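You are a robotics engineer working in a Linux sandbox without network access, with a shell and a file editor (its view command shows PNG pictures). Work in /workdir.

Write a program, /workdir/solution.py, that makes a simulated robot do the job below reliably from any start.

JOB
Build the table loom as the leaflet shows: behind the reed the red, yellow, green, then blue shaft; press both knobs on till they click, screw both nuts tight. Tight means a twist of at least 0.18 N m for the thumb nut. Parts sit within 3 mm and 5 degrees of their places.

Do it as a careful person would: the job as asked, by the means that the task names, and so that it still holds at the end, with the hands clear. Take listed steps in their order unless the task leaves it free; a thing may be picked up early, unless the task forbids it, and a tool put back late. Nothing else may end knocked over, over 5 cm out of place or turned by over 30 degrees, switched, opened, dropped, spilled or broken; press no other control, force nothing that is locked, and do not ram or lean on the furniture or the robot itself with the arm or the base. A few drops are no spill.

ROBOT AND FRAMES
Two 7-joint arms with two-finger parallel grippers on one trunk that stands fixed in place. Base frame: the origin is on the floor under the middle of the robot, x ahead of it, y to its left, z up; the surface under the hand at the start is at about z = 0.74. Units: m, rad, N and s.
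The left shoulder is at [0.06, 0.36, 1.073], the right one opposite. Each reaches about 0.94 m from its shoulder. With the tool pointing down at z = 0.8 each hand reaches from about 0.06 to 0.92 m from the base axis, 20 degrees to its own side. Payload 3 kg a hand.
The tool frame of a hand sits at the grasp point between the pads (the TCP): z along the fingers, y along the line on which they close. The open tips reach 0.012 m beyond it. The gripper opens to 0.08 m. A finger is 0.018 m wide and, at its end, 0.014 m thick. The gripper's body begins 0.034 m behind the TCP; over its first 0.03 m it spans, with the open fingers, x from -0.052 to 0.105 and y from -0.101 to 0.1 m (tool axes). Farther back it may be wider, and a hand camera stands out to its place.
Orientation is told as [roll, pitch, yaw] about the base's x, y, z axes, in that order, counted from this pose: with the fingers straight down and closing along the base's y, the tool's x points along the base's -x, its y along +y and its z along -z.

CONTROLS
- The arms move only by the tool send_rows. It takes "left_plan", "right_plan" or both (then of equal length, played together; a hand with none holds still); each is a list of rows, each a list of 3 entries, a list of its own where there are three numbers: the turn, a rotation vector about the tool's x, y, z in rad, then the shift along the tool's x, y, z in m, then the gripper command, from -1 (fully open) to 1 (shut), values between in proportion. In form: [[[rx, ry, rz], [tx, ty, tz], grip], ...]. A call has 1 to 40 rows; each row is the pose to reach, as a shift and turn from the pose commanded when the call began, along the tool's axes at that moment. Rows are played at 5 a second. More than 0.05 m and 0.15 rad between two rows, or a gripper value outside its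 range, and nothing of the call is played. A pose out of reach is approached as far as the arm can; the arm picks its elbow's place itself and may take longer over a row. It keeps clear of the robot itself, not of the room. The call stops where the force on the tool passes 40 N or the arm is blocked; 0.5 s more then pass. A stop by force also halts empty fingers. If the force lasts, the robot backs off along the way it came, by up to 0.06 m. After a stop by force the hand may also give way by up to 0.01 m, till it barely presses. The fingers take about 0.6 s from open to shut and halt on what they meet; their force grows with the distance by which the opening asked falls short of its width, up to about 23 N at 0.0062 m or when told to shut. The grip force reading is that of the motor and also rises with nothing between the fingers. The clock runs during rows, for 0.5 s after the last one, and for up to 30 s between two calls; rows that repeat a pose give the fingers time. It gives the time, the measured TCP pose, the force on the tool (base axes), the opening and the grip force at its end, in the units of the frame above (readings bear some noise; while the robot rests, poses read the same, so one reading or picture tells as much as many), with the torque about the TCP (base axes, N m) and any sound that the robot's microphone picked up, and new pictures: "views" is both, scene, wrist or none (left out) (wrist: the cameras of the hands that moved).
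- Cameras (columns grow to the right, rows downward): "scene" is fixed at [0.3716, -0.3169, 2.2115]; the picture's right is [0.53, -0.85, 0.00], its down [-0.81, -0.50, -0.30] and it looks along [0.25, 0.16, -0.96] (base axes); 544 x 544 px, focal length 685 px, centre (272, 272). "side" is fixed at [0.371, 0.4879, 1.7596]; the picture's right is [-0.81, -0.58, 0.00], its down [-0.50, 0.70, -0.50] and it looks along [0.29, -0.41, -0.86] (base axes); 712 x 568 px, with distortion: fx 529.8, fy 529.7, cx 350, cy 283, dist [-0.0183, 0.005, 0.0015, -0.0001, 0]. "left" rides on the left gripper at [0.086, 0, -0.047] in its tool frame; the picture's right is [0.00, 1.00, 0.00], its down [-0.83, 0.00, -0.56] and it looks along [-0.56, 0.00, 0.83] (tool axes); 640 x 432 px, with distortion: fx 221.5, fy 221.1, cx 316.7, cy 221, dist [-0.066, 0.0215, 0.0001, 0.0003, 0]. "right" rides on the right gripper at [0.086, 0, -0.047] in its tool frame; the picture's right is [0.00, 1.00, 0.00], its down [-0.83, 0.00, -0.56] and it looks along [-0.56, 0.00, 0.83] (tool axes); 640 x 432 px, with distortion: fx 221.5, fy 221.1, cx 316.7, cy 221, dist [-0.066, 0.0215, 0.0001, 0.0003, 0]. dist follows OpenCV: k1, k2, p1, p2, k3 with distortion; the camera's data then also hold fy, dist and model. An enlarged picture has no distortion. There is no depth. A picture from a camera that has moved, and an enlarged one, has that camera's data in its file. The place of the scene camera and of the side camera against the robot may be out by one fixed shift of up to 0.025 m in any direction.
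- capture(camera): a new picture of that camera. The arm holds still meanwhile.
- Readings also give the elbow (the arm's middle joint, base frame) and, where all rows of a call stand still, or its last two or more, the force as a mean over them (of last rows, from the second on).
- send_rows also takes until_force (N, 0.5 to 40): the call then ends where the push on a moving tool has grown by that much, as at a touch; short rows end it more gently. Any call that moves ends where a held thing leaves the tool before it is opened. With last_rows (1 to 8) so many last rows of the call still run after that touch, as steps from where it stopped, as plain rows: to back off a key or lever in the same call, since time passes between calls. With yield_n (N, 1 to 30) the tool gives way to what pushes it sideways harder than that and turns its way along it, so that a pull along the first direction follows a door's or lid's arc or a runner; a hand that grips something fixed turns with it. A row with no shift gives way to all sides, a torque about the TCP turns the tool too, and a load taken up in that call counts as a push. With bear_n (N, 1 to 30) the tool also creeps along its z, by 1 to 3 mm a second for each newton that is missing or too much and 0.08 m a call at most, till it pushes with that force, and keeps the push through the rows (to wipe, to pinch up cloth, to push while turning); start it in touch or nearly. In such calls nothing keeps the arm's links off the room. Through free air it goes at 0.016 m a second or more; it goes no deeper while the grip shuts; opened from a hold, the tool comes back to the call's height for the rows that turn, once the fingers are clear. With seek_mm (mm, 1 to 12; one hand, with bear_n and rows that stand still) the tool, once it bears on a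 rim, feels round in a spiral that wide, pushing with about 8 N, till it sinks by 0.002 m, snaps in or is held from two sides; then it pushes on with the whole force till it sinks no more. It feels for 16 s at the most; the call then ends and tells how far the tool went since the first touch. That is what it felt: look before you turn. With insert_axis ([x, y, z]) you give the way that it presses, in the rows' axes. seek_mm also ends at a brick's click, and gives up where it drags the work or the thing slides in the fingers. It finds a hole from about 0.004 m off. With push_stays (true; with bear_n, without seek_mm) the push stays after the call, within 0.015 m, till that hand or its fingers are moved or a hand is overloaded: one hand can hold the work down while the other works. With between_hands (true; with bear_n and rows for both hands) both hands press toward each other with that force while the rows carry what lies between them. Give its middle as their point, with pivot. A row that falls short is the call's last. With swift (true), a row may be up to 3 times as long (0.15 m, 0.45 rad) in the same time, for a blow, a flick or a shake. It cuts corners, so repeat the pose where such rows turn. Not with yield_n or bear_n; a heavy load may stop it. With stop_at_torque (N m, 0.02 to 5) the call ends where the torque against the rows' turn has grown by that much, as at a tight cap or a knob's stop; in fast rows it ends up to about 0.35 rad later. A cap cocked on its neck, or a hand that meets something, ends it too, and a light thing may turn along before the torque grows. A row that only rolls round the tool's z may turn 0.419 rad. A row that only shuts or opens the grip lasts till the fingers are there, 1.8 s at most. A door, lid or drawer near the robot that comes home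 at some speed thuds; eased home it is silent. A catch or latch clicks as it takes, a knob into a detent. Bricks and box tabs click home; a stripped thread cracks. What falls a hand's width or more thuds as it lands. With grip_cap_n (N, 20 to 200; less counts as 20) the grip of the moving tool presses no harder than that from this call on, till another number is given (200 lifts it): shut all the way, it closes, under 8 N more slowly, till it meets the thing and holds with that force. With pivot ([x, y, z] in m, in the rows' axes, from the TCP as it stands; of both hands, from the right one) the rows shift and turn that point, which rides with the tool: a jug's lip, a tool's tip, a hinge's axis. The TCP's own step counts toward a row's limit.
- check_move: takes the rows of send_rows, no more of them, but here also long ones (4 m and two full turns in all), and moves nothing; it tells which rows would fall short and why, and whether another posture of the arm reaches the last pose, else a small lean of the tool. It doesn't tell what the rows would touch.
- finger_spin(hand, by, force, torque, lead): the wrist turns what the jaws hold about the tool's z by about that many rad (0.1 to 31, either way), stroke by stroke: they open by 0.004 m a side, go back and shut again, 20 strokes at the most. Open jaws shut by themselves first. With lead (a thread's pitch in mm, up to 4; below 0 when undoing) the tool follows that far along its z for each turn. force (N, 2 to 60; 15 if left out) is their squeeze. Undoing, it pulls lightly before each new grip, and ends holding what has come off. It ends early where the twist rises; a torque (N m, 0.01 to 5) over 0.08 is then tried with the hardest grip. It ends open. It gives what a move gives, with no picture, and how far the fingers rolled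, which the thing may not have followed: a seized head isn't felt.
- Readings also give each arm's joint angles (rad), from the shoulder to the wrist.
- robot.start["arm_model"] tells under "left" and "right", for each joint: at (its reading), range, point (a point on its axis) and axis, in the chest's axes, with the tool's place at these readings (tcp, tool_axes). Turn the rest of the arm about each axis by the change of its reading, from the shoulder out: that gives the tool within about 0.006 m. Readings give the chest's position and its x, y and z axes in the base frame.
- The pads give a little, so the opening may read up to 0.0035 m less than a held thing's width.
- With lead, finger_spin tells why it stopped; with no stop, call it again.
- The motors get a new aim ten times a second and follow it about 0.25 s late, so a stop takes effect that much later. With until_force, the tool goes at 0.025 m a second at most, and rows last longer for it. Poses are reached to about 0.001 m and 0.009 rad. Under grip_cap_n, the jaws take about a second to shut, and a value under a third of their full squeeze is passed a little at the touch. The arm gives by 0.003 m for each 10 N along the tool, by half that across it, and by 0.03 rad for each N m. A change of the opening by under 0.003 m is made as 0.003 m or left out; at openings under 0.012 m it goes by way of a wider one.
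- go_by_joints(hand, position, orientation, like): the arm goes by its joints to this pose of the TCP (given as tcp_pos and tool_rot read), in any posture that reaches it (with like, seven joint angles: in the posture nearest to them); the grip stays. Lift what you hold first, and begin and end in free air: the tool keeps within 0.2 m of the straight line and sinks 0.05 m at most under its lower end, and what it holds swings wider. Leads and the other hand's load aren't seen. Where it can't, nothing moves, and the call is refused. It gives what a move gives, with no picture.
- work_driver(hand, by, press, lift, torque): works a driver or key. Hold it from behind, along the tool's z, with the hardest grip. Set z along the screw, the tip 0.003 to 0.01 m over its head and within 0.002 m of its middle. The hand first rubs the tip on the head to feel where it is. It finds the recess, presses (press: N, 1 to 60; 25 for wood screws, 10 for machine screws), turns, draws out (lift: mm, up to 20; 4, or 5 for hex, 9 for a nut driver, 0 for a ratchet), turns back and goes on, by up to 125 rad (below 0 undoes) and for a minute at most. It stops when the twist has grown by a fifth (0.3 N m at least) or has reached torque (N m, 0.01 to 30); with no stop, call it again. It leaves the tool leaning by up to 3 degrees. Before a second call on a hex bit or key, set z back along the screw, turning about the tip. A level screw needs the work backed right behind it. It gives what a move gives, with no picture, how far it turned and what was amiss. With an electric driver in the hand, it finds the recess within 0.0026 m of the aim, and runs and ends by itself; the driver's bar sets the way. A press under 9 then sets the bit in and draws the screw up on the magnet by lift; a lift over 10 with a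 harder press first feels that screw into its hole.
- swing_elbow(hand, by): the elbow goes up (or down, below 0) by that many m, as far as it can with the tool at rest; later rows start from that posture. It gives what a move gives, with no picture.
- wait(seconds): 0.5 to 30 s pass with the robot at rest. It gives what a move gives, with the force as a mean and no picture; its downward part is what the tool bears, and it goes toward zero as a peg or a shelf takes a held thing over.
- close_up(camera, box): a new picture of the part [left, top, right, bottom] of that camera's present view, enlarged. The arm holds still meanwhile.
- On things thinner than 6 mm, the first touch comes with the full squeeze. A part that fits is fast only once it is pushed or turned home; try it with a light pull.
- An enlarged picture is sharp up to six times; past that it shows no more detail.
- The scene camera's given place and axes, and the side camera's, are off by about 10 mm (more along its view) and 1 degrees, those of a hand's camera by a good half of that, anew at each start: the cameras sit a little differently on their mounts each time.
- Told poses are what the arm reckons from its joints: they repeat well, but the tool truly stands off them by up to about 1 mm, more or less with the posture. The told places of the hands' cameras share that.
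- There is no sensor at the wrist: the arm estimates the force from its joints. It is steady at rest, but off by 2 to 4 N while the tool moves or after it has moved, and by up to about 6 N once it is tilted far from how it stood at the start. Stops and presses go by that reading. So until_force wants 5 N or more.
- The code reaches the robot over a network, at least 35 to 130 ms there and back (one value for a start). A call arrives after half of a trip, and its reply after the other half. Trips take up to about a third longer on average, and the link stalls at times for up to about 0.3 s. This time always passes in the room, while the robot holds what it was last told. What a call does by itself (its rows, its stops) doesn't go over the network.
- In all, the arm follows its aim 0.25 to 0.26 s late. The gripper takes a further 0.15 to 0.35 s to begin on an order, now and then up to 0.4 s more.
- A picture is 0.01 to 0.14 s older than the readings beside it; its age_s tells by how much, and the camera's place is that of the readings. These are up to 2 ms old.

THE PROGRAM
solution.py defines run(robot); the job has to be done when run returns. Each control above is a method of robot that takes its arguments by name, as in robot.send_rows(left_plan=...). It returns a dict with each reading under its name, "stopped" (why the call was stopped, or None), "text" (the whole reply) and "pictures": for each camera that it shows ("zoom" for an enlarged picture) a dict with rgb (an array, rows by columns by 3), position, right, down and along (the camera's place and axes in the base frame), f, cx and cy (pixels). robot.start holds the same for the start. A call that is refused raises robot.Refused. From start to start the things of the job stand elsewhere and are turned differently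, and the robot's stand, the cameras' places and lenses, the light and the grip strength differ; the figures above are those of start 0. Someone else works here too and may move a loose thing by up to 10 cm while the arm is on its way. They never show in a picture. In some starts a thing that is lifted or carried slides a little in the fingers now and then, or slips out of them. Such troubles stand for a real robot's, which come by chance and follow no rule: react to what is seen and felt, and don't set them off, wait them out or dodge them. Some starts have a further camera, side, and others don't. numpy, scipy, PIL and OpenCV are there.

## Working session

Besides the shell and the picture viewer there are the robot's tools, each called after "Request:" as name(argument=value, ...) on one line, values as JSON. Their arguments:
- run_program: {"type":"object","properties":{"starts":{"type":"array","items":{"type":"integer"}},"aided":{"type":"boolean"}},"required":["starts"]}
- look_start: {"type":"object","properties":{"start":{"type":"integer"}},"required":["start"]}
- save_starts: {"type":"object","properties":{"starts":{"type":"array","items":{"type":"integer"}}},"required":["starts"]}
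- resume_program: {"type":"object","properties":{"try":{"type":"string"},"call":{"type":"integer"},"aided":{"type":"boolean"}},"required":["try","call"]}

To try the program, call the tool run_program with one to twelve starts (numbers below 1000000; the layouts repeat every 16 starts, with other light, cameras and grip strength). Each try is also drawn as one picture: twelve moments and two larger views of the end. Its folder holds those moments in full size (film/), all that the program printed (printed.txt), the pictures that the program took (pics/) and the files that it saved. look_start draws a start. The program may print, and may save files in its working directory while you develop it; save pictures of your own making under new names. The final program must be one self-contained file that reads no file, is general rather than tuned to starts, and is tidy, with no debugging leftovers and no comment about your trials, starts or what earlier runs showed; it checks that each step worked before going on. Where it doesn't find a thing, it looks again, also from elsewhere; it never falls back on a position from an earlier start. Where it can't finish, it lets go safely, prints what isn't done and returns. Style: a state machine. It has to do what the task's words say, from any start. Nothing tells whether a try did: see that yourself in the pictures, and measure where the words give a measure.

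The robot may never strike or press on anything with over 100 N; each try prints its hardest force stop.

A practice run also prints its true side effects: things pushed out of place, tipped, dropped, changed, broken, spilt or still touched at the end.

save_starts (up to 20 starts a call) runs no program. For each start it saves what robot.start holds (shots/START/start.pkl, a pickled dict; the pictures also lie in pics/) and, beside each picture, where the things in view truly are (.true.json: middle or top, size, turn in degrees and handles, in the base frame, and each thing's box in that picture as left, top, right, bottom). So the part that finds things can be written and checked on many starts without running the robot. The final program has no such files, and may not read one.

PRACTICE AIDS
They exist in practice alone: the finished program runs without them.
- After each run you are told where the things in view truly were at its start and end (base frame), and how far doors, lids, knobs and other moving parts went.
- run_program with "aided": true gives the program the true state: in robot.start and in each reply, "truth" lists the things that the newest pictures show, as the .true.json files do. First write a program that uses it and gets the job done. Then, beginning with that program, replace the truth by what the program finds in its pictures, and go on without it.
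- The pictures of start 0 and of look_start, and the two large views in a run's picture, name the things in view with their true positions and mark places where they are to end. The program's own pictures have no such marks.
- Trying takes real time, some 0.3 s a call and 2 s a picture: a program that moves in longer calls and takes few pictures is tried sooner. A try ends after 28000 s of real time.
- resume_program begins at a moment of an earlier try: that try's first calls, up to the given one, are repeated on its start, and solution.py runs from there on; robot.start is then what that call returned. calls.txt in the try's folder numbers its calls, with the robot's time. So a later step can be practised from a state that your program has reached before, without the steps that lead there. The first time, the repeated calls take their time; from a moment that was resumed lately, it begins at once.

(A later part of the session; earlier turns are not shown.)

```bash
cd /workdir; cat src/60_plan.py
```

```text
# ---------------------------------------------------------------- choosing hand and grip

FINGER_ROOM = (0.009, 0.006, 0.0035)
BACK_OFF = 0.07
SPARE_REACH = 0.02
MOST_WINDING = 148 * DEG
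AWKWARD = 4.0
DETOUR = 12.0


class Grasp:
    """How a form of part may be held: across its width, at a height and an offset along it (mm), with a tilt.

    Far offsets are not firm enough for fitting. Leans and rolls let the hand come at a slant to take the part.
    rooms are the gaps that the open fingers may keep; shortfall is by how much they may stop early.
    """

    def __init__(self, width, heights, offsets=(0,), tilts=(0,), leans=(0,), spins=2, rolls=(0,), places=(shift(),),
                 rooms=FINGER_ROOM, shortfall=2):
        self.width, self.leans, self.rooms, self.shortfall = width * MM, np.array(leans) * DEG, rooms, shortfall * MM
        self.spins = [turn(z=2 * np.pi * k / spins) for k in range(spins)]
        self.rolls = [turn(x=roll * DEG) for roll in rolls]
        self.grips = []
        for (rank, height), offset, tilt in itertools.product(enumerate(heights), offsets, tilts):
            cost = 0.3 * rank + (offset / 30) ** 2 + (tilt / 25) ** 2
            for place, yaw in itertools.product(places, (0, np.pi)[:1 + (spins == 1)]):
                self.grips.append((cost, abs(offset) <= 40, place @ tool_at((offset * MM, 0, height * MM), yaw, tilt * DEG)))
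        self.grips.sort(key=first)


def first(option):
    return option[0]


def both_ways(*values):
    return (0,) + tuple(sign * value for value in values for sign in (1, -1))


GRASPS = {
    "base": Grasp(36.6, (25.5, 28), both_ways(18, 32), both_ways(10, 20, 30), spins=1,
                  places=pair(lambda s: upright(0.1167 * s, 0.014, 0, 90 * DEG))),
    "side": Grasp(16, (88, 94), both_ways(15), both_ways(10, 20, 30, 38)),
    "post": Grasp(22, (157, 164), both_ways(14, 28, 40), both_ways(10, 20, 30, 40, 48), both_ways(8), spins=1),
    "beam": Grasp(16, (16, 19), both_ways(20, 40, 70, 95), both_ways(10, 20, 30)),
    "top": Grasp(44, (14.5, 17), both_ways(20, 40, 70), both_ways(10, 20, 30)),
    "cap": Grasp(22, (27, 28.5), both_ways(20, 40, 65), both_ways(10, 20, 30)),
    "shaft": Grasp(6, (101, 104), (-12,), both_ways(10), both_ways(4, 8, 12, 16)),
    "reed": Grasp(8, (139,), both_ways(15, 30), both_ways(10), both_ways(6, 12, 16, 20, 24)),
    "roller": Grasp(31, (1, 2.5), both_ways(15), both_ways(10, 20), spins=1, rolls=both_ways(10, 12, 13, 14, 15, 16),
                    rooms=FINGER_ROOM + (0.001,), shortfall=7),
    "knob": Grasp(33, (17, 19), (0,), (0, 15, 30, 40, 45, 50), spins=24),
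    "nut": Grasp(25, (14.5, 16.5), (0,), both_ways(15, 30), spins=12),
}


def raised(pose, height):
    return shift(z=height) @ pose


def backed(tool, way):
    return tool @ shift(z=-way)


def strain(arm, room, tools, opening):
    """What it costs to have the hand at all of these poses; infinite where it cannot be there."""
    slack = min(arm.slack(tool) for tool in tools)
    wound = abs(arm.winding(tools[0])[0])
    slant = np.arccos(min(1, -tools[0][2, 2]))
    if slack < 0 or wound > MOST_WINDING or slant > 56 * DEG:
        return np.inf
    cost = 2 * np.exp(-slack / 0.015) + (wound / MOST_WINDING) ** 6 + slant ** 2
    for pose in arm.shunned:
        distance, angle = apart(pose, tools[0])
        cost += 6 * np.exp(-(distance / 0.15) ** 2 - (angle / 0.3) ** 2)
    hand = hand_boxes(opening)
    for wanted, placed in ((0.002, [(hand, tool) for tool in tools]), (0.004, [(np.array(HAND_BODY), tools[0])]),
                           (0.01, [arm.limb(tools[0])])):
        gap = 5 * wanted
        for boxes, pose in placed:
            gap = room.gap(boxes, pose, gap)
            if gap < 0:
                return np.inf
        cost += 3 * np.exp(-gap / wanted)
    return cost


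class Move:
    """One hand takes a part by a grip and brings it to a goal: a seat or a free spot."""

    def __init__(self, cost, arm, part, grip, taking, goal):
        self.cost, self.arm, self.part, self.grip, self.goal = cost, arm, part, grip, goal
        self.spin, self.lean, self.opening = taking
        self.origin = part.pose
        self.seat, self.place = None, None
        self.attempts, self.retries, self.turns, self.proven = 0, 0, 0.0, False

    def tool(self):
        return taking_tool(self.origin, self.grip, self.spin, self.lean)

    def fill(self):
        """Takes the part to be in its seat."""
        self.part.pose, self.part.seat, self.part.place, self.seat.part = self.goal, self.seat, self.place, self.part


def taking_tool(pose, grip, spin, lean):
    """The tool's pose on a standing part. With a lean the fingers pinch it at a slant, and deeper, as it will sag."""
    return pose @ spin @ shift(*grip[:3, 3] - 0.035 * lean ** 2 * UP) @ turn(x=lean) @ shift(*-grip[:3, 3]) @ grip


def best_taking(arm, bench, part, pose, grip):
    """The cheapest way to take a part that stands at pose: its cost, and spin, lean and opening."""
    grasp, best = part.grasp, (np.inf, None)
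    others, holding = bench.room(part), hand_boxes(grasp.width)
    for spin in (spin @ roll for spin in grasp.spins for roll in grasp.rolls):
        room = None
        for lean in grasp.leans:
            tool = taking_tool(pose, grip, spin, lean)
            tools, lifted = [tool, backed(tool, 0.02), backed(tool, 0.045)], raised(tool, 0.02)
            if (lean / 0.15) ** 2 > best[0] or any(arm.slack(t) < 0 for t in tools + [lifted]):
                continue
            if others.gap(holding, lifted, 0.002) < 0.002:
                continue
            room = room or Room(bench.solids(part) + [bench.table, (part.shape, pose @ spin)])
            for spare in grasp.rooms:
                opening = grasp.width + 2 * spare + 0.024 * abs(np.sin(lean))
                cost = strain(arm, room, tools, opening) + (lean / 0.15) ** 2
                if cost < best[0]:
                    best = cost, (spin, lean, opening)
    return best


def best_putting(arm, bench, part, goal, grip, seat=None):
    """The cheapest way to put a held part at goal: its cost, and the goal as the part is to be turned."""
    grasp, best = part.grasp, (np.inf, None)
    if seat and part.name == "nut" and grip[2, 2] > -0.999:
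        return best
    if seat and part.name == "knob" and goal[1, 2] * arm.sign < 0:
        return best
    room, (drop, depth) = bench.room(part), (seat.drop, seat.depth) if seat else (0, 0.01)
    for spin in grasp.spins:
        tools = [goal @ spin @ shift(z=way) @ grip for way in (drop, (drop + depth) / 2, depth + 0.01)]
        cost = strain(arm, room, tools + [backed(tools[0], 0.03)], grasp.width + 2 * grasp.rooms[-1])
        if cost < best[0]:
            best = cost, goal @ spin
    return best


# An option is a tuple of cost, hand, grip and what has been worked out for it. Lists of options are sorted by cost.

def holds(arms, part, any_grip=False):
    return [(cost, arm, grip, None) for cost, firm, grip in part.grasp.grips if firm or any_grip for arm in arms]


def worked_out(options, work):
    """The options for which work(hand, grip) finds a way, with the cost of that way added."""
    ways = [(cost, arm, grip, *work(arm, grip)) for cost, arm, grip, _ in options]
    return sorted(((cost + extra, arm, grip, way) for cost, arm, grip, extra, way in ways if extra < np.inf), key=first)


def cheapest(options, work):
    """The option that costs least together with the way that work finds for it: that cost, the option and the way."""
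    best = np.inf, None, None
    for option in options:
        if option[0] >= best[0]:
            break
        extra, way = work(*option[1:3])
        best = min(best, (option[0] + extra, option, way), key=first)
    return best


def taker(bench, part, pose):
    return lambda arm, grip: best_taking(arm, bench, part, pose, grip)


def putter(bench, part, goal, seat=None):
    return lambda arm, grip: best_putting(arm, bench, part, goal, grip, seat)


def ways_to_seat(arms, bench, part, seat):
    return worked_out(holds(arms, part), putter(bench, part, bench.base.pose @ seat.pose, seat))


def best_move(bench, part, puttings):
    """The move for the cheapest way to put a part by which it can also be taken, or None."""
    cost, option, taking = cheapest(puttings, taker(bench, part, part.pose))
    return option and Move(cost, option[1], part, option[2], taking, option[3])


def viewpoint(arm, room, part, tool):
    """A pose behind the one that takes a part, from which the camera sees the part's near end."""
    behind = backed(tool, BACK_OFF)
    ends = apply(part.pose, part.shape.bounds * (1, 0, 0) + part.shape.bounds[1, 2] * UP)
    for notch in range(6):
        pose = arm.drawn_in(shift(*0.012 * notch * behind[:3, 0] * (1 - UP)) @ behind @ turn(y=6 * DEG * notch))
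        seen = apply(inverse(pose @ arm.lens), ends)
        if np.all(seen[:, 1] > -0.75 * seen[:, 2]) and strain(arm, room, [pose], arm.opening) < np.inf:
            return pose
    return arm.drawn_in(behind)


def vantages(arm, room, mouth):
    """Poses of the tool on one level: over the mouth of a seat, then where the camera sees past the load."""
    part, spots = arm.load, [(0, 0)]
    if not part.kind.round:
        eye = (inverse(arm.held) @ arm.lens)[:3, 3]
        along = np.sign(eye[0]) * (min(part.shape.bounds[1, 0], 0.115) + 0.02 - abs(eye[0]))
        half, top = part.shape.bounds[1, 1:]
        aside = np.clip(half * (eye[2] + 0.035) / (eye[2] - top) + 0.015, 0.045, 0.075)
        spots += [(along, side * aside) for side in (-1, 1)]
    hand = hand_boxes(arm.width)
    for level in np.arange(0.035, 0.2, 0.015):
        tools = [arm.drawn_in(mouth @ shift(*spot, level) @ inverse(arm.held)) for spot in spots]
        way = arm.through(tools[0], tools[1:] + tools[:1], step=0.015)
        if all(min(room.gap(hand, tool), room.gap(part.shape.filled, tool @ arm.held)) > 0.012 for tool in way):
            break
    return tools


def lookout(arm, bench, part, goal, tools):
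    """A pose, clear of the other hand at tools, from which a camera best tells how far along itself a part lies."""
    shape, best = part.shape, (0.001, None)
    worker = [solid for tool in tools for solid in arm.other.bulk(tool)]
    room, near = bench.room(part), Room(worker)
    for azimuth, away, rise in itertools.product(np.arange(20, 100, 15) * DEG, (0.38, 0.44, 0.5), (0.4, 0.7)):
        tool = tool_at((0, 0, 0), -arm.sign * azimuth, -25 * DEG)
        eye = apply(goal, shape.bounds.mean(0)) + away * (unit(tool[:3, 0] * (1 - UP)) + rise * UP)
        tool = shift(*eye - (tool @ arm.lens)[:3, 3]) @ tool
        if backed(tool, WRIST_BACK)[0, 3] < 0.2 or strain(arm, room, [tool], arm.width) > 2:
            continue
        if any(room.gap(solid.boxes, at) < 0.04 or near.gap(solid.boxes, at, 0.07) < 0.07 for solid, at in arm.bulk(tool)):
            continue
        local = apply(inverse(goal), eye)
        points, tangents = shape.outline(local)
        seen = ~shape.hides(local, points) & ~screened(eye, apply(goal, points), bench.solids(part) + worker[:2])
        normals = unit(np.cross(tangents, points - local))
        slopes = np.c_[normals, np.cross(points, normals)[:, 1]][seen] / (0.003 * np.linalg.norm(local))
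        known = np.diag(np.array([0.01, 0.0005, 0.003, 0.03]) ** -2)
        best = min(best, (np.sqrt(inverse(slopes.T @ slopes + known)[0, 0]), tool), key=first)
    note("lookout", best[0] * 1e3, None if best[1] is None else (round(arm.winding(best[1])[1] / DEG), best[1][:3, 3].round(2).tolist()))
    return best[1]


def backing_tool(arm, bench, roller):
    """Where shut fingers stand against the short end of a roller's axle."""
    end = upright(*apply(roller.pose, np.array([-0.123, 0, 0])), yaw_of(bench.base.pose))
    tools = [end @ turn(x=lean) @ turn(y=-5 * DEG) @ tool_at((-0.009, 0, 0.003), yaw)
             for yaw in (0, np.pi) for lean in np.array(both_ways(10, 20, 30)) * DEG]
    room = bench.room()
    return min(tools, key=lambda tool: strain(arm, room, [shift(*-0.005 * end[:3, 0]) @ tool], SHUT))


def spots_to_park(bench, later, part):
    """Upright poses on the table that have room around them now and on a later bench, nearest to the part first."""
    grain, margin = 0.03, 0.022
    taken = [[solid] for solid in bench.solids(part) + later.solids(part)]
    blocked = ~bench.free | bench.cells(taken + [[(b.base.shape, b.base.pose) for b in (bench, later)]], margin)
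    blocked[:5], blocked[:, :10], blocked[:, -10:] = True, True, True
    front, right = bench.bounds[0] + (0.012 + part.shape.bounds[1, 1], 0.0)
    yaws = [0] if part.kind.round else np.arange(0, np.pi * (1 + part.kind.flips), np.pi / 4)
    poses = [upright(x, y, TABLE_Z, yaw) for x in np.arange(front, 0.9, grain)
             for y in np.arange(right, bench.bounds[1, 1], grain) for yaw in yaws]
    for pose in sorted(poses, key=lambda pose: np.linalg.norm(pose[:3, 3] - part.pose[:3, 3])):
        corners = apply(pose, part.shape.corners)[:, :2]
        if np.all((corners > bench.bounds[0]) & (corners < bench.bounds[1])):
            if not (bench.cells([[(part.shape, pose)]]) & blocked).any():
                yield pose


def parking_move(bench, later, part, takings, onward):
    """A move to a free spot from which, on the later bench, one of the onward options can follow; or None."""
    best, found = None, 0
    for spot in spots_to_park(bench, later, part):
        cost, option, goal = cheapest(takings, putter(bench, part, spot))
        prospect = cheapest(onward, taker(later, part, spot))[0] if option else np.inf
        if prospect < DETOUR + AWKWARD:
            cost += prospect + 4 * apart(spot, part.pose)[0]
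            if not best or cost < best.cost:
                best = Move(cost, option[1], part, option[2], option[3], goal)
            found += 1 if prospect < DETOUR else 0.2
            if found >= 10:
                break
    return best


def resting_place(arm, bench, origin):
    """Where a hand can set its load down: where it came from, else in another stand or on the table."""
    part = arm.load
    stands = [pose for shape, pose in bench.stands if shape is STANDS.get(part.kind.form)]
    free = [pose for pose in stands if all(apart(pose, other.pose)[0] > 0.02 for other in bench.parts)]
    for goal in itertools.chain([origin], free, spots_to_park(bench, bench, part)):
        putting = best_putting(arm, bench, part, goal, inverse(arm.held))[1]
        if putting is not None:
            return putting
    return origin


def clearing_move(arms, bench, steps):
    """Parks a part that lies in the way of the base, or that would be hard to take when its turn comes."""
    base, goal = bench.base, bench.workplace()
    swept = bench.cells([] if goal is None else [[(base.shape, base.pose), (base.shape, goal)]], 0.008)
    for part in bench.parts:
        if part is base or part.seat or part.kind.form in STANDS:
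            continue
        later, seats = bench.foreseen(steps, part)
        in_way = (bench.cells([[(part.shape, part.pose)]]) & swept).any()
        cost = np.inf if in_way else cheapest(holds(arms, part), taker(later, part, part.pose))[0]
        if cost > AWKWARD:
            takings = worked_out(holds(arms, part, any_grip=True), taker(bench, part, part.pose))
            if takings and takings[0][0] < cost - 2:
                onward = [option for seat in seats for option in ways_to_seat(arms, later, part, seat)]
                onward += [(DETOUR + option[0], *option[1:]) for option in holds(arms, part)]
                move = parking_move(bench, later, part, takings, sorted(onward, key=first))
                if move:
                    return move
    return None


def drawing_move(arms, bench):
    """The move that draws the base to where the hands reach all of the loom; None once it is there."""
    base, goal = bench.base, bench.workplace()
    return None if goal is None else best_move(bench, base, worked_out(holds(arms, base), putter(bench, base, goal)))


def fitting_move(arms, bench, seats):
    """A move for the hardest of the seats that a part can go to directly, else to a spot on the way; or None."""
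    direct, relays = [], []
    for seat in seats:
        parts = bench.loose(seat.kind)
        options = ways_to_seat(arms, bench, parts[0], seat) if parts else []
        moves = [move for move in (best_move(bench, part, options) for part in parts) if move]
        for move in sorted(moves, key=lambda move: move.cost)[:1]:
            move.seat, move.place = seat, inverse(bench.base.pose) @ move.goal
            direct.append(move)
        relays += [(part, options) for part in parts if options and part.kind.form not in STANDS]
    if direct:
        return max(direct, key=lambda move: move.cost)
    for part, options in relays:
        takings = worked_out(holds(arms, part, any_grip=True), taker(bench, part, part.pose))
        move = parking_move(bench, bench, part, takings, options)
        if move:
            return move
    return None
```

```bash
cd /workdir; cat src/70_hands.py
```

```text
# ---------------------------------------------------------------- moving about and looking

CARRY_ROOM = 0.03
LOOKOUT = 1.04
SURE = 0.45
OUT_OF_REACH = "out of reach"


def patch(y, half, xs=(0.45, 1.05)):
    """The corners of a strip across the table."""
    return [(x, y + side * half, TABLE_Z) for x in xs for side in (-1, 1)]


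def outskirts(shape, pose):
    """The corners of a box that holds a placed solid with some room to spare."""
    return apply(pose, shape.corners + 0.012 * np.sign(shape.corners - shape.bounds.mean(0)))


class Hands:
    """Both arms at the bench: their ways through free air and what their cameras find."""

    def __init__(self, robot):
        self.robot = robot
        self.arms = [Arm(robot, name) for name in HANDS]
        self.arms[0].other, self.arms[1].other = self.arms[::-1]
        self.bench, self.lost = None, None

    def route(self, arm, goal, spare):
        """The lowest way up, across and down that keeps hand and load clear of the known things."""
        if not self.bench:
            return [goal]
        room, hand = self.bench.room(arm.load), hand_boxes(arm.width)

        def gap(tool):
            gaps = [room.gap(hand, tool), room.gap(*arm.limb(tool))]
            if arm.load:
                gaps.append(room.gap(arm.load.shape.filled, tool @ arm.held))
            return min(gaps)

        start, best = arm.pose, (-np.inf, None)
        ends = gap(start), gap(goal)
        for level in min(start[2, 3], goal[2, 3]) + np.arange(0, 0.42, 0.03):
            tops = [arm.drawn_in(raised(end, max(0, level - end[2, 3])), spare) for end in (start, goal)]
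            legs = ((start, tops[0], ends[0]), (*tops, CARRY_ROOM), (tops[1], goal, ends[1]))
            lack = min(gap(tool) - min(needed, CARRY_ROOM) for a, b, needed in legs
                       for tool in arm.between(a, b, step=0.02))
            if lack > best[0] + 0.001:
                best = lack, tops + [goal]
            if lack > -0.002:
                break
        return best[1]

    def reach(self, arm, goal, spare):
        """Tries to take a hand to a pose in free air. Returns what kept it from there, or None."""
        if apart(arm.pose, goal)[0] < 0.03 and apart(arm.pose, goal)[1] < 0.1:
            stopped = arm.go(goal, step=0.015)
        else:
            stopped = arm.go(*self.route(arm, goal, spare), step=0.035 if arm.load else 0.045)
        distance, angle = apart(arm.pose, goal)
        return stopped or (OUT_OF_REACH if distance > 0.01 or angle > 0.08 else None)

    def cross(self, arm, goal):
        """Takes a hand to a pose; if the arm falls short, once more from a fresh posture."""
        arm.watching = False
        trouble = self.reach(arm, goal, 0)
        if trouble == OUT_OF_REACH:
            self.reach(arm, arm.home, 0.03)
            arm.unwind()
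            trouble = self.reach(arm, goal, 0.03)
        if trouble:
            arm.shunned.append(goal)
            raise Setback(f"the {arm.name} hand did not get to its place: {trouble}")

    def send_home(self, arm):
        """Takes a hand out of the way, and its elbow back up if that has swung aside."""
        if apart(arm.pose, arm.home)[0] > 0.05:
            self.cross(arm, arm.home)
            if abs(arm.joints[2]) > 0.45:
                arm.unwind()

    def travel(self, arm, goal):
        self.send_home(arm.other)
        self.cross(arm, goal)

    def look_from(self, arm, tool, points):
        self.travel(arm, arm.drawn_in(tool, SPARE_REACH))
        return arm.look(points)

    def squeeze(self, arm, way):
        """Moves one hand by a short way and the other by as much against it. Returns the force between them."""
        goals = {arm: shift(*way) @ arm.aim, arm.other: shift(*-way) @ arm.other.aim}
        plans = [hand.plan([goal] * 2) for hand, goal in goals.items()]
        reply = self.robot.send_rows(**plans[0], **plans[1])
        for hand, goal in goals.items():
            hand.read(reply)
            hand.aim = hand.pose if reply["stopped"] else goal
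        return (arm.other.force - arm.force) @ unit(way) / 2

    def look_from_above(self, y, half=0.2):
        """A view straight down on a strip of the table, by the nearer hand."""
        return self.look_from(self.arms[int(y < 0)], tool_at((0.72, y, 1.16), np.pi, 28 * DEG), patch(y, half))

    def look_from_front(self, y, half=0.22):
        return self.look_from(self.arms[int(y < 0)], tool_at((0.6, y, 1.13)), patch(y, half))

    def look_over(self, part):
        """Views of the loom and of one part in it, from above and from two sides."""
        base, (x, y, _) = self.bench.base, part.pose[:3, 3]
        arm, views = self.arms[int(y < base.pose[1, 3] + 0.05)], []
        loom = apply(base.pose @ shift(z=0.08), 1.1 * base.shape.corners)
        for ahead, yaw in ((-0.02, 0), (0.02, np.pi)):
            views += [self.look_from(arm, tool_at((x + ahead, y, 1.03), yaw * -arm.sign), loom)]
            views += [] if part is base else self.study(arm, part.shape, part.pose)
        return views

    def look_around(self, point, half=0.17):
        """Views of what lies about a point, from three sides."""
        arm = max(self.arms, key=lambda arm: arm.slack(tool_at((*point[:2], LOOKOUT))))
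        wound, yaw = arm.winding(tool_at((*point[:2], LOOKOUT)))
        views = []
        for third in (-1, 0, 1):
            tool = tool_at((*point[:2], LOOKOUT), yaw - wound + third * 115 * DEG) @ shift(0.05)
            views.append(self.look_from(arm, tool, around(point, half) * (1 - UP) + TABLE_Z * UP))
        return views

    def find_table(self, aside):
        """Looks over the table with both cameras. Returns its bounds and about where the base lies."""
        views = []
        for arm in self.arms:
            y = 0.25 * arm.sign + aside
            self.cross(arm, tool_at((0.6, y, 1.13)))
            wide = arm.look(patch(y, 0.7))
            arm.white = wide.white = table_white(wide)
            views += [wide, arm.look(patch(y, 0.22))]
        bounds = table_bounds(views)
        return bounds, rough_place(views, KINDS["base"], bounds)

    def calibrate(self, arm, base):
        """Learns how a camera sits on its hand by looking at the base from four sides. Returns the base's pose."""
        shape, s, views = SHAPES["base"], arm.sign, []
        corners = apply(base @ shift(z=0.02), shape.corners * 1.08)
        for x, y, z, yaw, tilt in ((-0.14, -0.03, 1.0, 60, 0), (-0.1, 0, 1.0, 0, 0), (-0.1, 0.04, 1.0, -90, 0),
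                                   (-0.09, 0.02, 1.02, -175, 22)):
            tool = tool_at((base[0, 3] + x, base[1, 3] + y * s, z), yaw * s * DEG, tilt * DEG)
            views.append(self.look_from(arm, tool, corners))
        for _ in range(2):
            fits = [(np.eye(4), base @ turn(z=flip)) for flip in (0, np.pi)]
            for _ in range(3):
                fits = [calibrate(views, shape, *fit[:2]) for fit in fits]
            mount, pose, merit = max(fits, key=lambda fit: fit[2])
            note("calibrate", str([round(fit[2], 2) for fit in fits]), mount, pose)
            if merit > 0.72:
                arm.mount = mount
                return pose
            base = rough_place(views, KINDS["base"], base[:2, 3] + [[-0.12], [0.12]])
            if base is None:
                break
        raise Setback(f"the {arm.name} camera does not make out the base")

    def sweep(self, bounds, aside=0.0):
        """Views of the whole table from above and from the front."""
        right, left = bounds[:, 1] + (0.26, -0.16)
        ys = np.linspace(left, right, 5) + aside
        views = []
        for strip in (ys[ys >= 0], ys[ys < 0][::-1]):
            views += [self.look_from_above(y) for y in strip[::-1]]
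            views += [self.look_from_front(y) for y in strip[::2]]
        return views

    def spot(self, views, name, bounds=None):
        """Enters in the bench those parts of a kind that it lacks and that the views show."""
        bench, kind = self.bench, KINDS[name]
        if len(bench.named(name)) < kind.count:
            for merit, pose in candidates(views, kind, bench.bounds if bounds is None else bounds, bench.solids()):
                fixed = [solid for solid in bench.solids() if solid[0] is not STANDS.get(kind.form)]
                clear = Room(fixed).gap(kind.shape.filled, pose) > -0.006
                if merit > SURE and clear and len(bench.named(name)) < kind.count:
                    bench.add(name, pose)
        return len(bench.named(name)) == kind.count

    def find_base(self, views):
        """Looks for the base, with what is fitted in it, about where it was. Tells whether it is found."""
        bench, base = self.bench, self.bench.base
        wide = base.pose[:2, 3] + np.array([[-1], [1]]) * (0.12 + base.kind.margin)
        room = np.ones(plan_view(views[0], views[0].tone, wide, 0)[1].shape, bool)
        guesses = [base.pose] + [pose for view in views for _, pose in propose(view, base.kind, wide, room, 2)]
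        fits = []
        for guess in guesses:
            guess = guess @ turn(z=np.pi * (guess[:3, 0] @ base.pose[:3, 0] < 0))
            fits.append(settle(views, bench.whole(), guess, standing(base.shape, 0.008), bench.unfitted()))
        pose, merit = max(fits, key=lambda fit: fit[1])
        note("found base", merit, inverse(base.pose) @ pose, views, [(base.shape, pose)])
        if merit > SURE:
            bench.move_base(pose)
        return merit > SURE

    def study(self, arm, shape, pose):
        """Views of a solid: the whole of it and, where it is long, each end enlarged."""
        views = [arm.look(outskirts(shape, pose))]
        if shape.bounds[1, 0] > 0.05:
            for end in shape.bounds[:, 0]:
                near = np.c_[np.clip(shape.corners[:, 0], end - 0.06, end + 0.06), shape.corners[:, 1:]]
                views.append(arm.look(apply(pose, near)))
        return views

    def post_watcher(self, arm, goal, tools):
        """Brings the idle hand to where it sees the other one's load go to a goal, if there is such a place."""
        watcher = arm.other
        tool = None if watcher.watching else lookout(watcher, self.bench, arm.load, goal, tools)
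        if tool is not None:
            self.cross(watcher, tool)
            watcher.watching = True

    def watch(self, watcher, part):
        """The view of a hand that watches a part, set right by what it shows of the loom. A list of one or none."""
        if not watcher.watching:
            return []
        bench, base = self.bench, self.bench.base
        view = watcher.look(np.vstack([outskirts(thing.shape, thing.pose) for thing in (part, base)]))
        spread = np.array([0.003, 0.003, 0.003, 0.004, 0.004, 0.006])
        pose, merit = settle([view], bench.whole(), base.pose, spread, bench.solids(*bench.frame(), watcher.other.load))
        note("watch", merit, inverse(base.pose) @ pose)
        view.pose = base.pose @ inverse(pose) @ view.pose
        return [view] * (merit > SURE)

    def feel(self, arm, hanging=False):
        """Measures how the load sits between the fingers. Returns how well it is seen.

        A thin plate that hangs free may also lean towards one finger. How far a long part has slid along its
        length shows only to a watching hand.
        """
        part, pivot, merit = arm.load, inverse(arm.held)[:3, 3], -1
        views = [arm.look(outskirts(part.shape, arm.pose @ arm.held))]
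        part.pose = pose = arm.pose @ arm.held
        views += self.watch(arm.other, part)
        for view in views:
            view.load = []
        sliding, tipping, turning = part.kind.round or len(views) > 1, part.name != "nut", not part.kind.round
        spreads = [(play if sliding else 0.0005, 0.0003, play, 0.002, 10 * play * tipping, 0.003 * turning)
                   for play in (0.0005, 0.003, 0.009)]
        if hanging and part.grasp.width < 0.01:
            spreads.insert(1, (0.001, 0.0003, 0.003, 0.06, 0.01, 0.003))
        for spread in spreads:
            fit = settle(views, part.shape, pose, np.array(spread), self.bench.solids(part), pivot)
            if fit[1] > merit + 0.05:
                pose, merit = fit
            if merit > 0.9:
                break
        note("held", merit, inverse(part.pose) @ pose, views, [(part.shape, pose)])
        if merit > SURE:
            part.pose, arm.held = pose, inverse(arm.pose) @ pose
        return merit

    def gauge(self, views, seat):
        """Measures where the base and the hosts of a seat stand."""
        bench, base = self.bench, self.bench.base
        loads = [arm.load for arm in self.arms]
        spread = np.array([0.004, 0.004, 0.001, 0.003, 0.003, 0.02])
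        pose, merit = settle(views, bench.whole(), base.pose, spread, bench.solids(*bench.frame(), *loads))
        note("base", merit, inverse(base.pose) @ pose)
        if merit < SURE:
            self.lost = base
            raise Setback("the loom is not where it was")
        bench.move_base(pose)
        for host in bench.hosts(seat):
            spread = np.array([0.0025 if host.kind.form == "roller" else 0.0005, 0.0005, 0.0003, 0.012, 0.002, 0.004])
            pose, seen = settle(views, host.shape, base.pose @ host.place, spread, bench.solids(host, *loads))
            note("host", seen, inverse(base.pose @ host.place) @ pose)
            host.pose = pose if seen > SURE else host.pose

    def examine(self, views, part):
        """Measures a fitted part. Returns its pose, if it is seen, and whether that is in its place."""
        bench, best = self.bench, (None, SURE)
        goal = bench.actual(part.seat, part.place)
        for play in (0.001, 0.003, 0.008):
            spread = np.array([play, 0.001, play, 0.012, 0.02, 0.006])
            if part.kind.round:
                spread = np.array([0.001, 0.001, play, 0.003, 0.003, 0])
            fit = settle(views, part.shape, goal, spread, bench.solids(part))
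            best = fit if fit[1] > best[1] + 0.1 else best
        pose = best[0]
        note("examine", part.seat.name, best[1], None if pose is None else inverse(goal) @ pose, views, [(part.shape, goal if pose is None else pose)])
        if pose is None:
            return None, False
        middle = part.shape.bounds.mean(0)
        off = apply(inverse(goal) @ pose, middle) - middle
        return pose, np.abs(off[1:]).max() < 0.003 and apart(goal, pose)[1] < 3 * DEG
```

```bash
cd /workdir; cat src/90_machine.py
```

```text
# ---------------------------------------------------------------- the state machine

NUDGES = MM * np.array([(0, 0)] + sorted(itertools.product(both_ways(0.9, 1.8, 2.7, 3.6), both_ways(0.9, 1.8)),
                                         key=lambda nudge: np.hypot(nudge[0], 1.7 * nudge[1]))[:19])
MOST_RETRIES, MOST_REPEATS, MOST_SETBACKS, MOST_MOVES = 2, 6, 40, 90
SINKING_FORCE = 11
THREAD_PITCH = 0.001
FEWEST_TURNS, MOST_TURNS = 4, 16
TIGHT, TIGHTER = 0.22, 0.3


class Builder(Hands):
    """Each state is a method that does one step, checks it and returns the name of the next state.

    A step that fails raises Setback, which leads to the state recover.
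    """

    def __init__(self, robot):
        super().__init__(robot)
        self.steps = leaflet()
        self.move, self.moves = None, 0
        self.setbacks, self.doubts = [], []

    def run(self, state="survey"):
        while state != "done":
            try:
                state = getattr(self, state)()
            except (Setback, self.robot.Refused) as trouble:
                print("Setback:", trouble)
                self.setbacks.append(str(trouble))
                hopeless = self.setbacks.count(str(trouble)) > MOST_REPEATS or len(self.setbacks) > MOST_SETBACKS
                state = "give_up" if hopeless else "recover"

    @property
    def aside(self):
        """How far to shift the points of view, so that a second look differs from the first."""
        return (0, 0.08, -0.08)[len(self.setbacks) % 3]

    def open_seats(self):
        return [[seat for seat in step if not seat.part] for step in self.steps if not all(seat.part for seat in step)]

    def at_hand(self):
        """Whether a part for the next step of the leaflet is known, if a step is left."""
        return all(any(self.bench.loose(seat.kind) for seat in step) for step in self.open_seats()[:1])

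    def let_go(self, arm, opening):
        arm.load = None
        arm.jaws(opening)
        arm.go(arm.drawn_in(backed(arm.pose, BACK_OFF)), step=0.015)

    def set_down(self, arm, goal):
        """Lowers the load onto the table or into a stand; where it catches on the way, it tries spots nearby."""
        self.feel(arm, hanging=True)
        for nudge in NUDGES[:15]:
            tool = goal @ shift(*nudge) @ inverse(arm.held)
            arm.go(raised(tool, 0.018), step=0.01)
            arm.close_in(tool)
            note("down", inverse(goal) @ arm.pose @ arm.held, arm.force)
            if arm.point[2] - tool[2, 3] < 0.006:
                break
        arm.load.pose = goal

    # ---- finding things

    def survey(self):
        bounds, base = self.find_table(self.aside)
        if base is None:
            raise Setback("the base is not in sight")
        for arm in self.arms[::-1]:
            base = self.calibrate(arm, base)
        views = self.sweep(bounds)
        bounds[0, 0] = table_bounds(views)[0, 0]
        self.bench = Bench(bounds, base)
        self.take_stock(views)
        if self.bench.lacking():
            self.take_stock(views + self.sweep(bounds, 0.08))
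        return "choose"

    def take_stock(self, views):
        bench = self.bench
        for name in bench.lacking():
            self.spot(views, name)
        bench.free = bare(views, bench.bounds, TABLE_Z) | bench.cells([[solid] for solid in bench.solids()], 0.025)
        note("stock", bench.lacking(), views[:9], bench.solids())

    def search(self):
        bench, part = self.bench, self.lost
        if part:
            if part is not bench.base and part in bench.parts:
                bench.parts.remove(part)
            y = part.pose[1, 3] + self.aside
            views = [self.look_from_above(y), self.look_from_front(y)]
            if part is not bench.base:
                near = np.clip(part.pose[:2, 3] + [[-0.13], [0.13]], *bench.bounds)
                self.spot(views, part.name, near)
                note("search", bench.lacking(), views, bench.solids())
            elif not self.find_base(views):
                raise Setback("the base is not in sight")
            self.lost = None
            if not bench.lacking():
                return "choose"
        self.take_stock(self.sweep(bench.bounds, self.aside))
        if not self.at_hand():
            raise Setback(f"no {self.open_seats()[0][0].kind} is in sight")
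        return "choose"

    def choose(self):
        bench, steps = self.bench, self.open_seats()
        self.move, self.moves = None, self.moves + 1
        if self.moves > MOST_MOVES:
            return "give_up"
        if self.lost or not self.at_hand():
            return "search"
        if not steps:
            return "inspect"
        drawn = bench.workplace() is None
        self.move = (clearing_move(self.arms, bench, steps)
                     or (fitting_move(self.arms, bench, steps[0]) if drawn else drawing_move(self.arms, bench)))
        if not self.move:
            self.lost = next(part for seat in steps[0] for part in bench.loose(seat.kind)) if drawn else bench.base
            raise Setback(f"no hand can bring the {self.lost.name} to its place")
        return "sight"

    # ---- fetching a part

    def sight(self):
        move, bench = self.move, self.bench
        arm, part = move.arm, move.part
        arm.opening = move.opening
        self.travel(arm, viewpoint(arm, bench.room(), part, move.tool()))
        views = self.study(arm, part.shape, part.pose)
        pose, merit = locate(views, part.kind, part.pose, bench.solids(part))
        note("sight", merit, inverse(part.pose) @ pose, views, [(part.shape, pose)])
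        missing = f"the {part.name} is not where it was"
        if merit < SURE / (1 + (self.setbacks[-1:] == [missing])):
            self.lost = part
            raise Setback(missing)
        part.pose = move.origin = pose
        return "take"

    def take(self):
        move = self.move
        arm, part, tool = move.arm, move.part, move.tool()
        self.lost = part
        arm.go(backed(tool, 0.028), step=0.02)
        if all(arm.close_in(tool) and apart(arm.pose, tool)[0] > part.grasp.shortfall for _ in range(2)):
            raise Setback(f"the fingers met something on their way to the {part.name}")
        arm.jaws(SHUT)
        note("take", arm.width * 1e3, inverse(tool) @ arm.pose, arm.force)
        if not -0.0025 < arm.width - part.grasp.width < 0.0025 + 0.01 * abs(move.lean):
            arm.jaws(move.opening)
            raise Setback(f"the {part.name} is not between the fingers")
        slid = twist(untwist(inverse(tool) @ arm.pose) * (1, 0, 1, 0, 1, 0))
        self.lost, arm.load, arm.held = None, part, inverse(move.grip @ slid)
        return "draw" if part is self.bench.base else "carry"

    def draw(self):
        move = self.move
        arm, base = move.arm, move.part
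        arm.held = inverse(arm.pose) @ base.pose
        stopped = arm.go(move.goal @ inverse(arm.held), step=0.008, until_force=25)
        note("draw", arm.width * 1e3, stopped, arm.force)
        base.pose, self.lost = arm.pose @ arm.held, base
        self.let_go(arm, move.opening)
        if stopped:
            raise Setback("the base has met something")
        return "search"

    def carry(self):
        move = self.move
        arm, part = move.arm, move.part
        arm.go(raised(arm.pose, 0.025), step=0.008)
        way = (move.seat.depth if move.seat else 0) + 0.012
        self.travel(arm, move.goal @ shift(z=way) @ move.grip)
        note("carry", arm.width * 1e3)
        return "park" if not move.seat else "brace" if part.name == "knob" else "aim"

    def park(self):
        move = self.move
        self.set_down(move.arm, move.goal)
        self.let_go(move.arm, move.opening)
        return "choose"

    # ---- setting a part into its seat

    def aim(self):
        move, bench = self.move, self.bench
        arm, part, seat = move.arm, move.part, move.seat
        mouth, views = move.goal @ shift(z=seat.depth), []
        ends = part.shape.bounds[:, 0].clip(-0.11, 0.11) * (not part.kind.round)
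        over, *aside = vantages(arm, bench.room(part), mouth)
        if not part.kind.round:
            self.post_watcher(arm, move.goal, [move.goal @ inverse(arm.held), over, *aside])
        arm.go(over, step=0.025)
        if self.feel(arm, hanging=True) < SURE:
            raise Setback(f"the {part.name} hangs askew in the fingers")
        for tool in aside or [over]:
            arm.go(tool, step=0.025)
            views.append(arm.look(apply(bench.base.pose @ shift(z=0.05), 2 * bench.base.shape.corners)))
            views += [arm.look(apply(mouth, around((x, 0, 0), 0.035))) for x in np.unique(ends)]
        self.gauge(views, seat)
        note("aim", views, [(p.shape, p.pose) for p in bench.parts if p.place is not None])
        move.goal = bench.actual(seat, move.place)
        note("goal", inverse(bench.base.pose @ move.place) @ move.goal)
        arm.go(over, move.goal @ shift(z=seat.depth + 0.02) @ inverse(arm.held), step=0.025)
        self.feel(arm, hanging=True)
        return "insert"

    def height(self):
        """How far the load still is from its place, along the axis of its seat."""
        arm = self.move.arm
        return (inverse(self.move.goal) @ arm.pose @ arm.held)[2, 3]

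    def poise(self):
        """Holds the load just outside its seat; each further attempt tries another spot nearby."""
        move = self.move
        arm = move.arm
        if move.attempts == len(NUDGES):
            move.retries = MOST_RETRIES
            raise Setback(f"the {move.seat.name} does not go in")
        goal = move.goal @ shift(*NUDGES[move.attempts])
        move.attempts += 1
        if arm.go(goal @ shift(z=move.seat.depth + 0.003) @ inverse(arm.held), step=0.005, until_force=18):
            raise Setback(f"something is in the way of the {move.seat.name}")
        arm.centre(arm.held[:3, 3], goal)
        note("over", inverse(move.goal) @ arm.pose @ arm.held)

    def sway(self):
        """Rocks the load on its way into a pocket of the base, so that an end that catches slips off the rim."""
        move = self.move
        beats = np.arange(1, 25)
        ways = np.c_[2 * np.sin(beats * np.pi / 4), 0.9 * np.sin(beats * np.pi / 3), np.linspace(-1, -5, len(beats))] * MM
        ways[:, 2] += move.seat.depth - self.height()
        move.arm.play([shift(*move.goal[:3, :3] @ way) @ move.arm.aim for way in ways], until_force=SINKING_FORCE)

    def withdraw(self):
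        move = self.move
        move.arm.go(shift(*move.goal[:3, 2] * (move.seat.depth + 0.004 - self.height())) @ move.arm.pose, step=0.005)

    def sink(self, level):
        """Lowers the load along the seat's axis to a level above its place. Tells whether both of its ends follow."""
        move = self.move
        arm, part = move.arm, move.part
        arm.close_in(shift(*move.goal[:3, 2] * (level - 0.0005 - self.height())) @ arm.aim, SINKING_FORCE)
        self.feel(arm)
        ends = apply(inverse(move.goal) @ part.pose, part.shape.bounds * (1, 0, 0))[:, 2]
        note("sink", inverse(move.goal) @ part.pose, ends * 1e3, arm.force)
        return ends.max() - level < 0.0033 and np.ptp(ends) < 0.004

    def insert(self):
        move = self.move
        seat = move.seat
        self.poise()
        if move.attempts > 1 and not seat.hosts:
            self.sway()
        started = max(seat.depth - 0.006, seat.drop)
        if not self.sink(started) or (started > seat.drop + 0.001 and not self.sink(seat.drop)):
            self.withdraw()
            return "aim" if move.attempts % 4 == 1 else "insert"
        return "screw" if move.part.name == "nut" else "release"

    # ---- screwing a nut on

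    def spin(self, angle, torque):
        """Turns the nut and centres the fingers on it again. Tells whether its twist has reached the torque."""
        move = self.move
        arm = move.arm
        rolled, stopped = arm.spin(angle, THREAD_PITCH, torque)
        move.turns += rolled / (2 * np.pi)
        note("spin", rolled, stopped, inverse(move.goal) @ arm.pose @ arm.held, arm.width * 1e3)
        way = max(0, move.seat.drop - move.turns * THREAD_PITCH)
        arm.go(shift(*apply(move.goal, move.grip[:3, 3] + way * UP) - arm.point) @ arm.pose, step=0.005)
        return stopped

    def screw(self):
        move = self.move
        move.arm.load = None
        if move.turns > MOST_TURNS:
            self.doubts.append(f"the {move.seat.name} may not be tight")
            return "release"
        return "tighten" if self.spin(4 * np.pi, TIGHT) else "screw"

    def tighten(self):
        move = self.move
        self.spin(1.5, TIGHTER)
        if not self.spin(1.5, TIGHT):
            return "screw"
        move.proven = move.turns > FEWEST_TURNS
        return "release"

    # ---- pressing a knob on

    def brace(self):
        move, bench = self.move, self.bench
        helper, (roller,) = move.arm.other, bench.hosts(move.seat)
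        helper.opening = SHUT
        outward = -bench.base.pose[:3, 0]
        self.cross(helper, raised(shift(*0.012 * outward) @ backing_tool(helper, bench, roller), 0.08))
        views = [helper.look(apply(bench.base.pose, 2 * bench.base.shape.corners)),
                 helper.look(apply(roller.pose, roller.shape.corners))]
        self.gauge(views, move.seat)
        note("brace", views, [(p.shape, p.pose) for p in bench.parts if p.place is not None])
        tool = backing_tool(helper, bench, roller)
        helper.go(shift(*0.008 * outward) @ tool, step=0.02)
        helper.close_in(tool, 6)
        note("braced", inverse(tool) @ helper.pose, helper.force)
        return "align"

    def align(self):
        move, bench = self.move, self.bench
        arm, seat = move.arm, move.seat
        goal = bench.actual(seat, move.place)
        eye = (inverse(arm.held) @ arm.lens)[:2, 3]
        aside = -unit(eye) * max(np.linalg.norm(eye), 0.025)
        arm.go(goal @ shift(*aside, seat.depth + 0.01) @ inverse(arm.held), step=0.012)
        self.feel(arm)
        views = [arm.look(apply(goal, around((0, 0, 0.01), 0.016)))]
        stub, merit = settle(views, STUB, goal, np.array([0.004, 0.004, 0.001, 0, 0, 0]))
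        note("stub", merit, inverse(goal) @ stub, views, [(STUB, stub)])
        move.goal = stub if merit > SURE else goal
        return "press"

    def press(self):
        move = self.move
        arm, seat, inward = move.arm, move.seat, -move.goal[:3, 2]
        helper = arm.other
        self.poise()
        arm.told = ""
        arm.close_in(shift(*inward * (seat.depth + 0.001)) @ arm.aim, 6)
        force = 0
        for _ in range(24):
            if "snap" in arm.told or force > (34 if self.height() < 0.011 else 9):
                break
            force = self.squeeze(arm, 0.0015 * inward)
            note("push", inverse(move.goal) @ arm.pose @ arm.held, force, (arm.point - helper.point) @ inward * 1e3)
        if "snap" not in arm.told:
            self.squeeze(arm, -0.0003 * max(force, 1) * inward)
            self.withdraw()
            return "align"
        arm.load, move.proven = None, True
        move.fill()
        self.squeeze(arm, -0.0003 * max(force, 1) * inward)
        arm.jaws(0.042)
        helper.go(shift(*inward * 0.012) @ helper.pose, step=0.01)
        self.send_home(helper)
        return "release"

    # ---- checking the work

    def release(self):
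        move = self.move
        move.fill()
        self.let_go(move.arm, max(move.arm.width, move.part.grasp.width + 2 * FINGER_ROOM[-1]))
        return "choose" if move.proven else "check"

    def check(self):
        arm, part = self.move.arm, self.move.part
        if not self.examine(self.study(arm, part.shape, part.pose) + self.watch(arm.other, part), part)[1]:
            return "recheck"
        part.pose = self.bench.actual(part.seat, part.place)
        return "choose"

    def recheck(self):
        part = self.move.part
        views = self.look_over(part)
        self.gauge(views, part.seat)
        pose, home = self.examine(views, part)
        if not home:
            name, part.seat.part, part.seat, part.place = part.seat.name, None, None, None
            part.pose, self.lost = (part.pose, part) if pose is None else (pose, None)
            raise Setback(f"the {name} does not sit in its place")
        part.pose = self.bench.actual(part.seat, part.place)
        return "choose"

    def inspect(self):
        bench = self.bench
        views = self.look_over(bench.base)
        self.gauge(views, self.steps[0][0])
        for part in bench.parts:
            if part.kind.form in ("beam", "top", "cap") and not self.examine(views, part)[1]:
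                self.doubts.append(f"the {part.seat.name} looks out of its place")
        for arm in self.arms:
            self.send_home(arm)
        print("All steps of the leaflet are done" + "".join(", but " + doubt for doubt in self.doubts) + ".")
        return "done"

    # ---- after a setback

    def put_down(self, arm):
        """Sets a load down where it can be taken again."""
        move, part = self.move, arm.load
        if part is self.bench.base:
            part.pose, self.lost = arm.pose @ arm.held, part
        else:
            goal = resting_place(arm, self.bench, move.origin @ move.spin)
            self.travel(arm, raised(goal @ inverse(arm.held), 0.03))
            self.set_down(arm, goal)
            part.pose = goal @ inverse(move.spin)
        self.let_go(arm, move.opening)

    def clear_hands(self):
        """Empties both hands and takes them away from the work. Tells whether a lost load may lie in its seat."""
        move, landed = self.move, False
        for arm in sorted(self.arms, key=lambda arm: arm.load is not None):
            if arm.bereft:
                part, arm.load = arm.load, None
                part.pose = arm.pose @ arm.held
                landed = move.seat and part.name != "knob" and np.linalg.norm((part.pose - move.goal)[:2, 3]) < 0.02
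                self.lost = None if landed else part
            elif arm.load:
                self.put_down(arm)
            if arm.point[2] < 1.0:
                arm.go(arm.drawn_in(backed(arm.pose, 0.04)), step=0.01)
            self.send_home(arm)
        return landed

    def recover(self):
        move = self.move
        if move and move.turns and not move.proven and move.retries < MOST_RETRIES:
            move.retries += 1
            return "screw"
        if move and move.seat and move.arm.load and not move.arm.bereft:
            off = (inverse(move.goal) @ move.arm.pose @ move.arm.held)[:3, 3]
            if np.hypot(*off[:2]) < 0.01 and off[2] < move.seat.depth:
                self.withdraw()
            if move.retries < MOST_RETRIES and not self.lost:
                move.retries, move.attempts = move.retries + 1, 0
                return "carry"
        if self.clear_hands():
            self.move.fill()
            return "recheck"
        return "choose" if self.bench else "survey"

    def give_up(self):
        try:
            self.clear_hands()
        except (Setback, self.robot.Refused) as trouble:
            print("The hands are not clear:", trouble)
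        print("Not done:", ", ".join(seat.name for step in self.open_seats() for seat in step) or "the last look")
        return "done"


def run(robot):
    Builder(robot).run()
```

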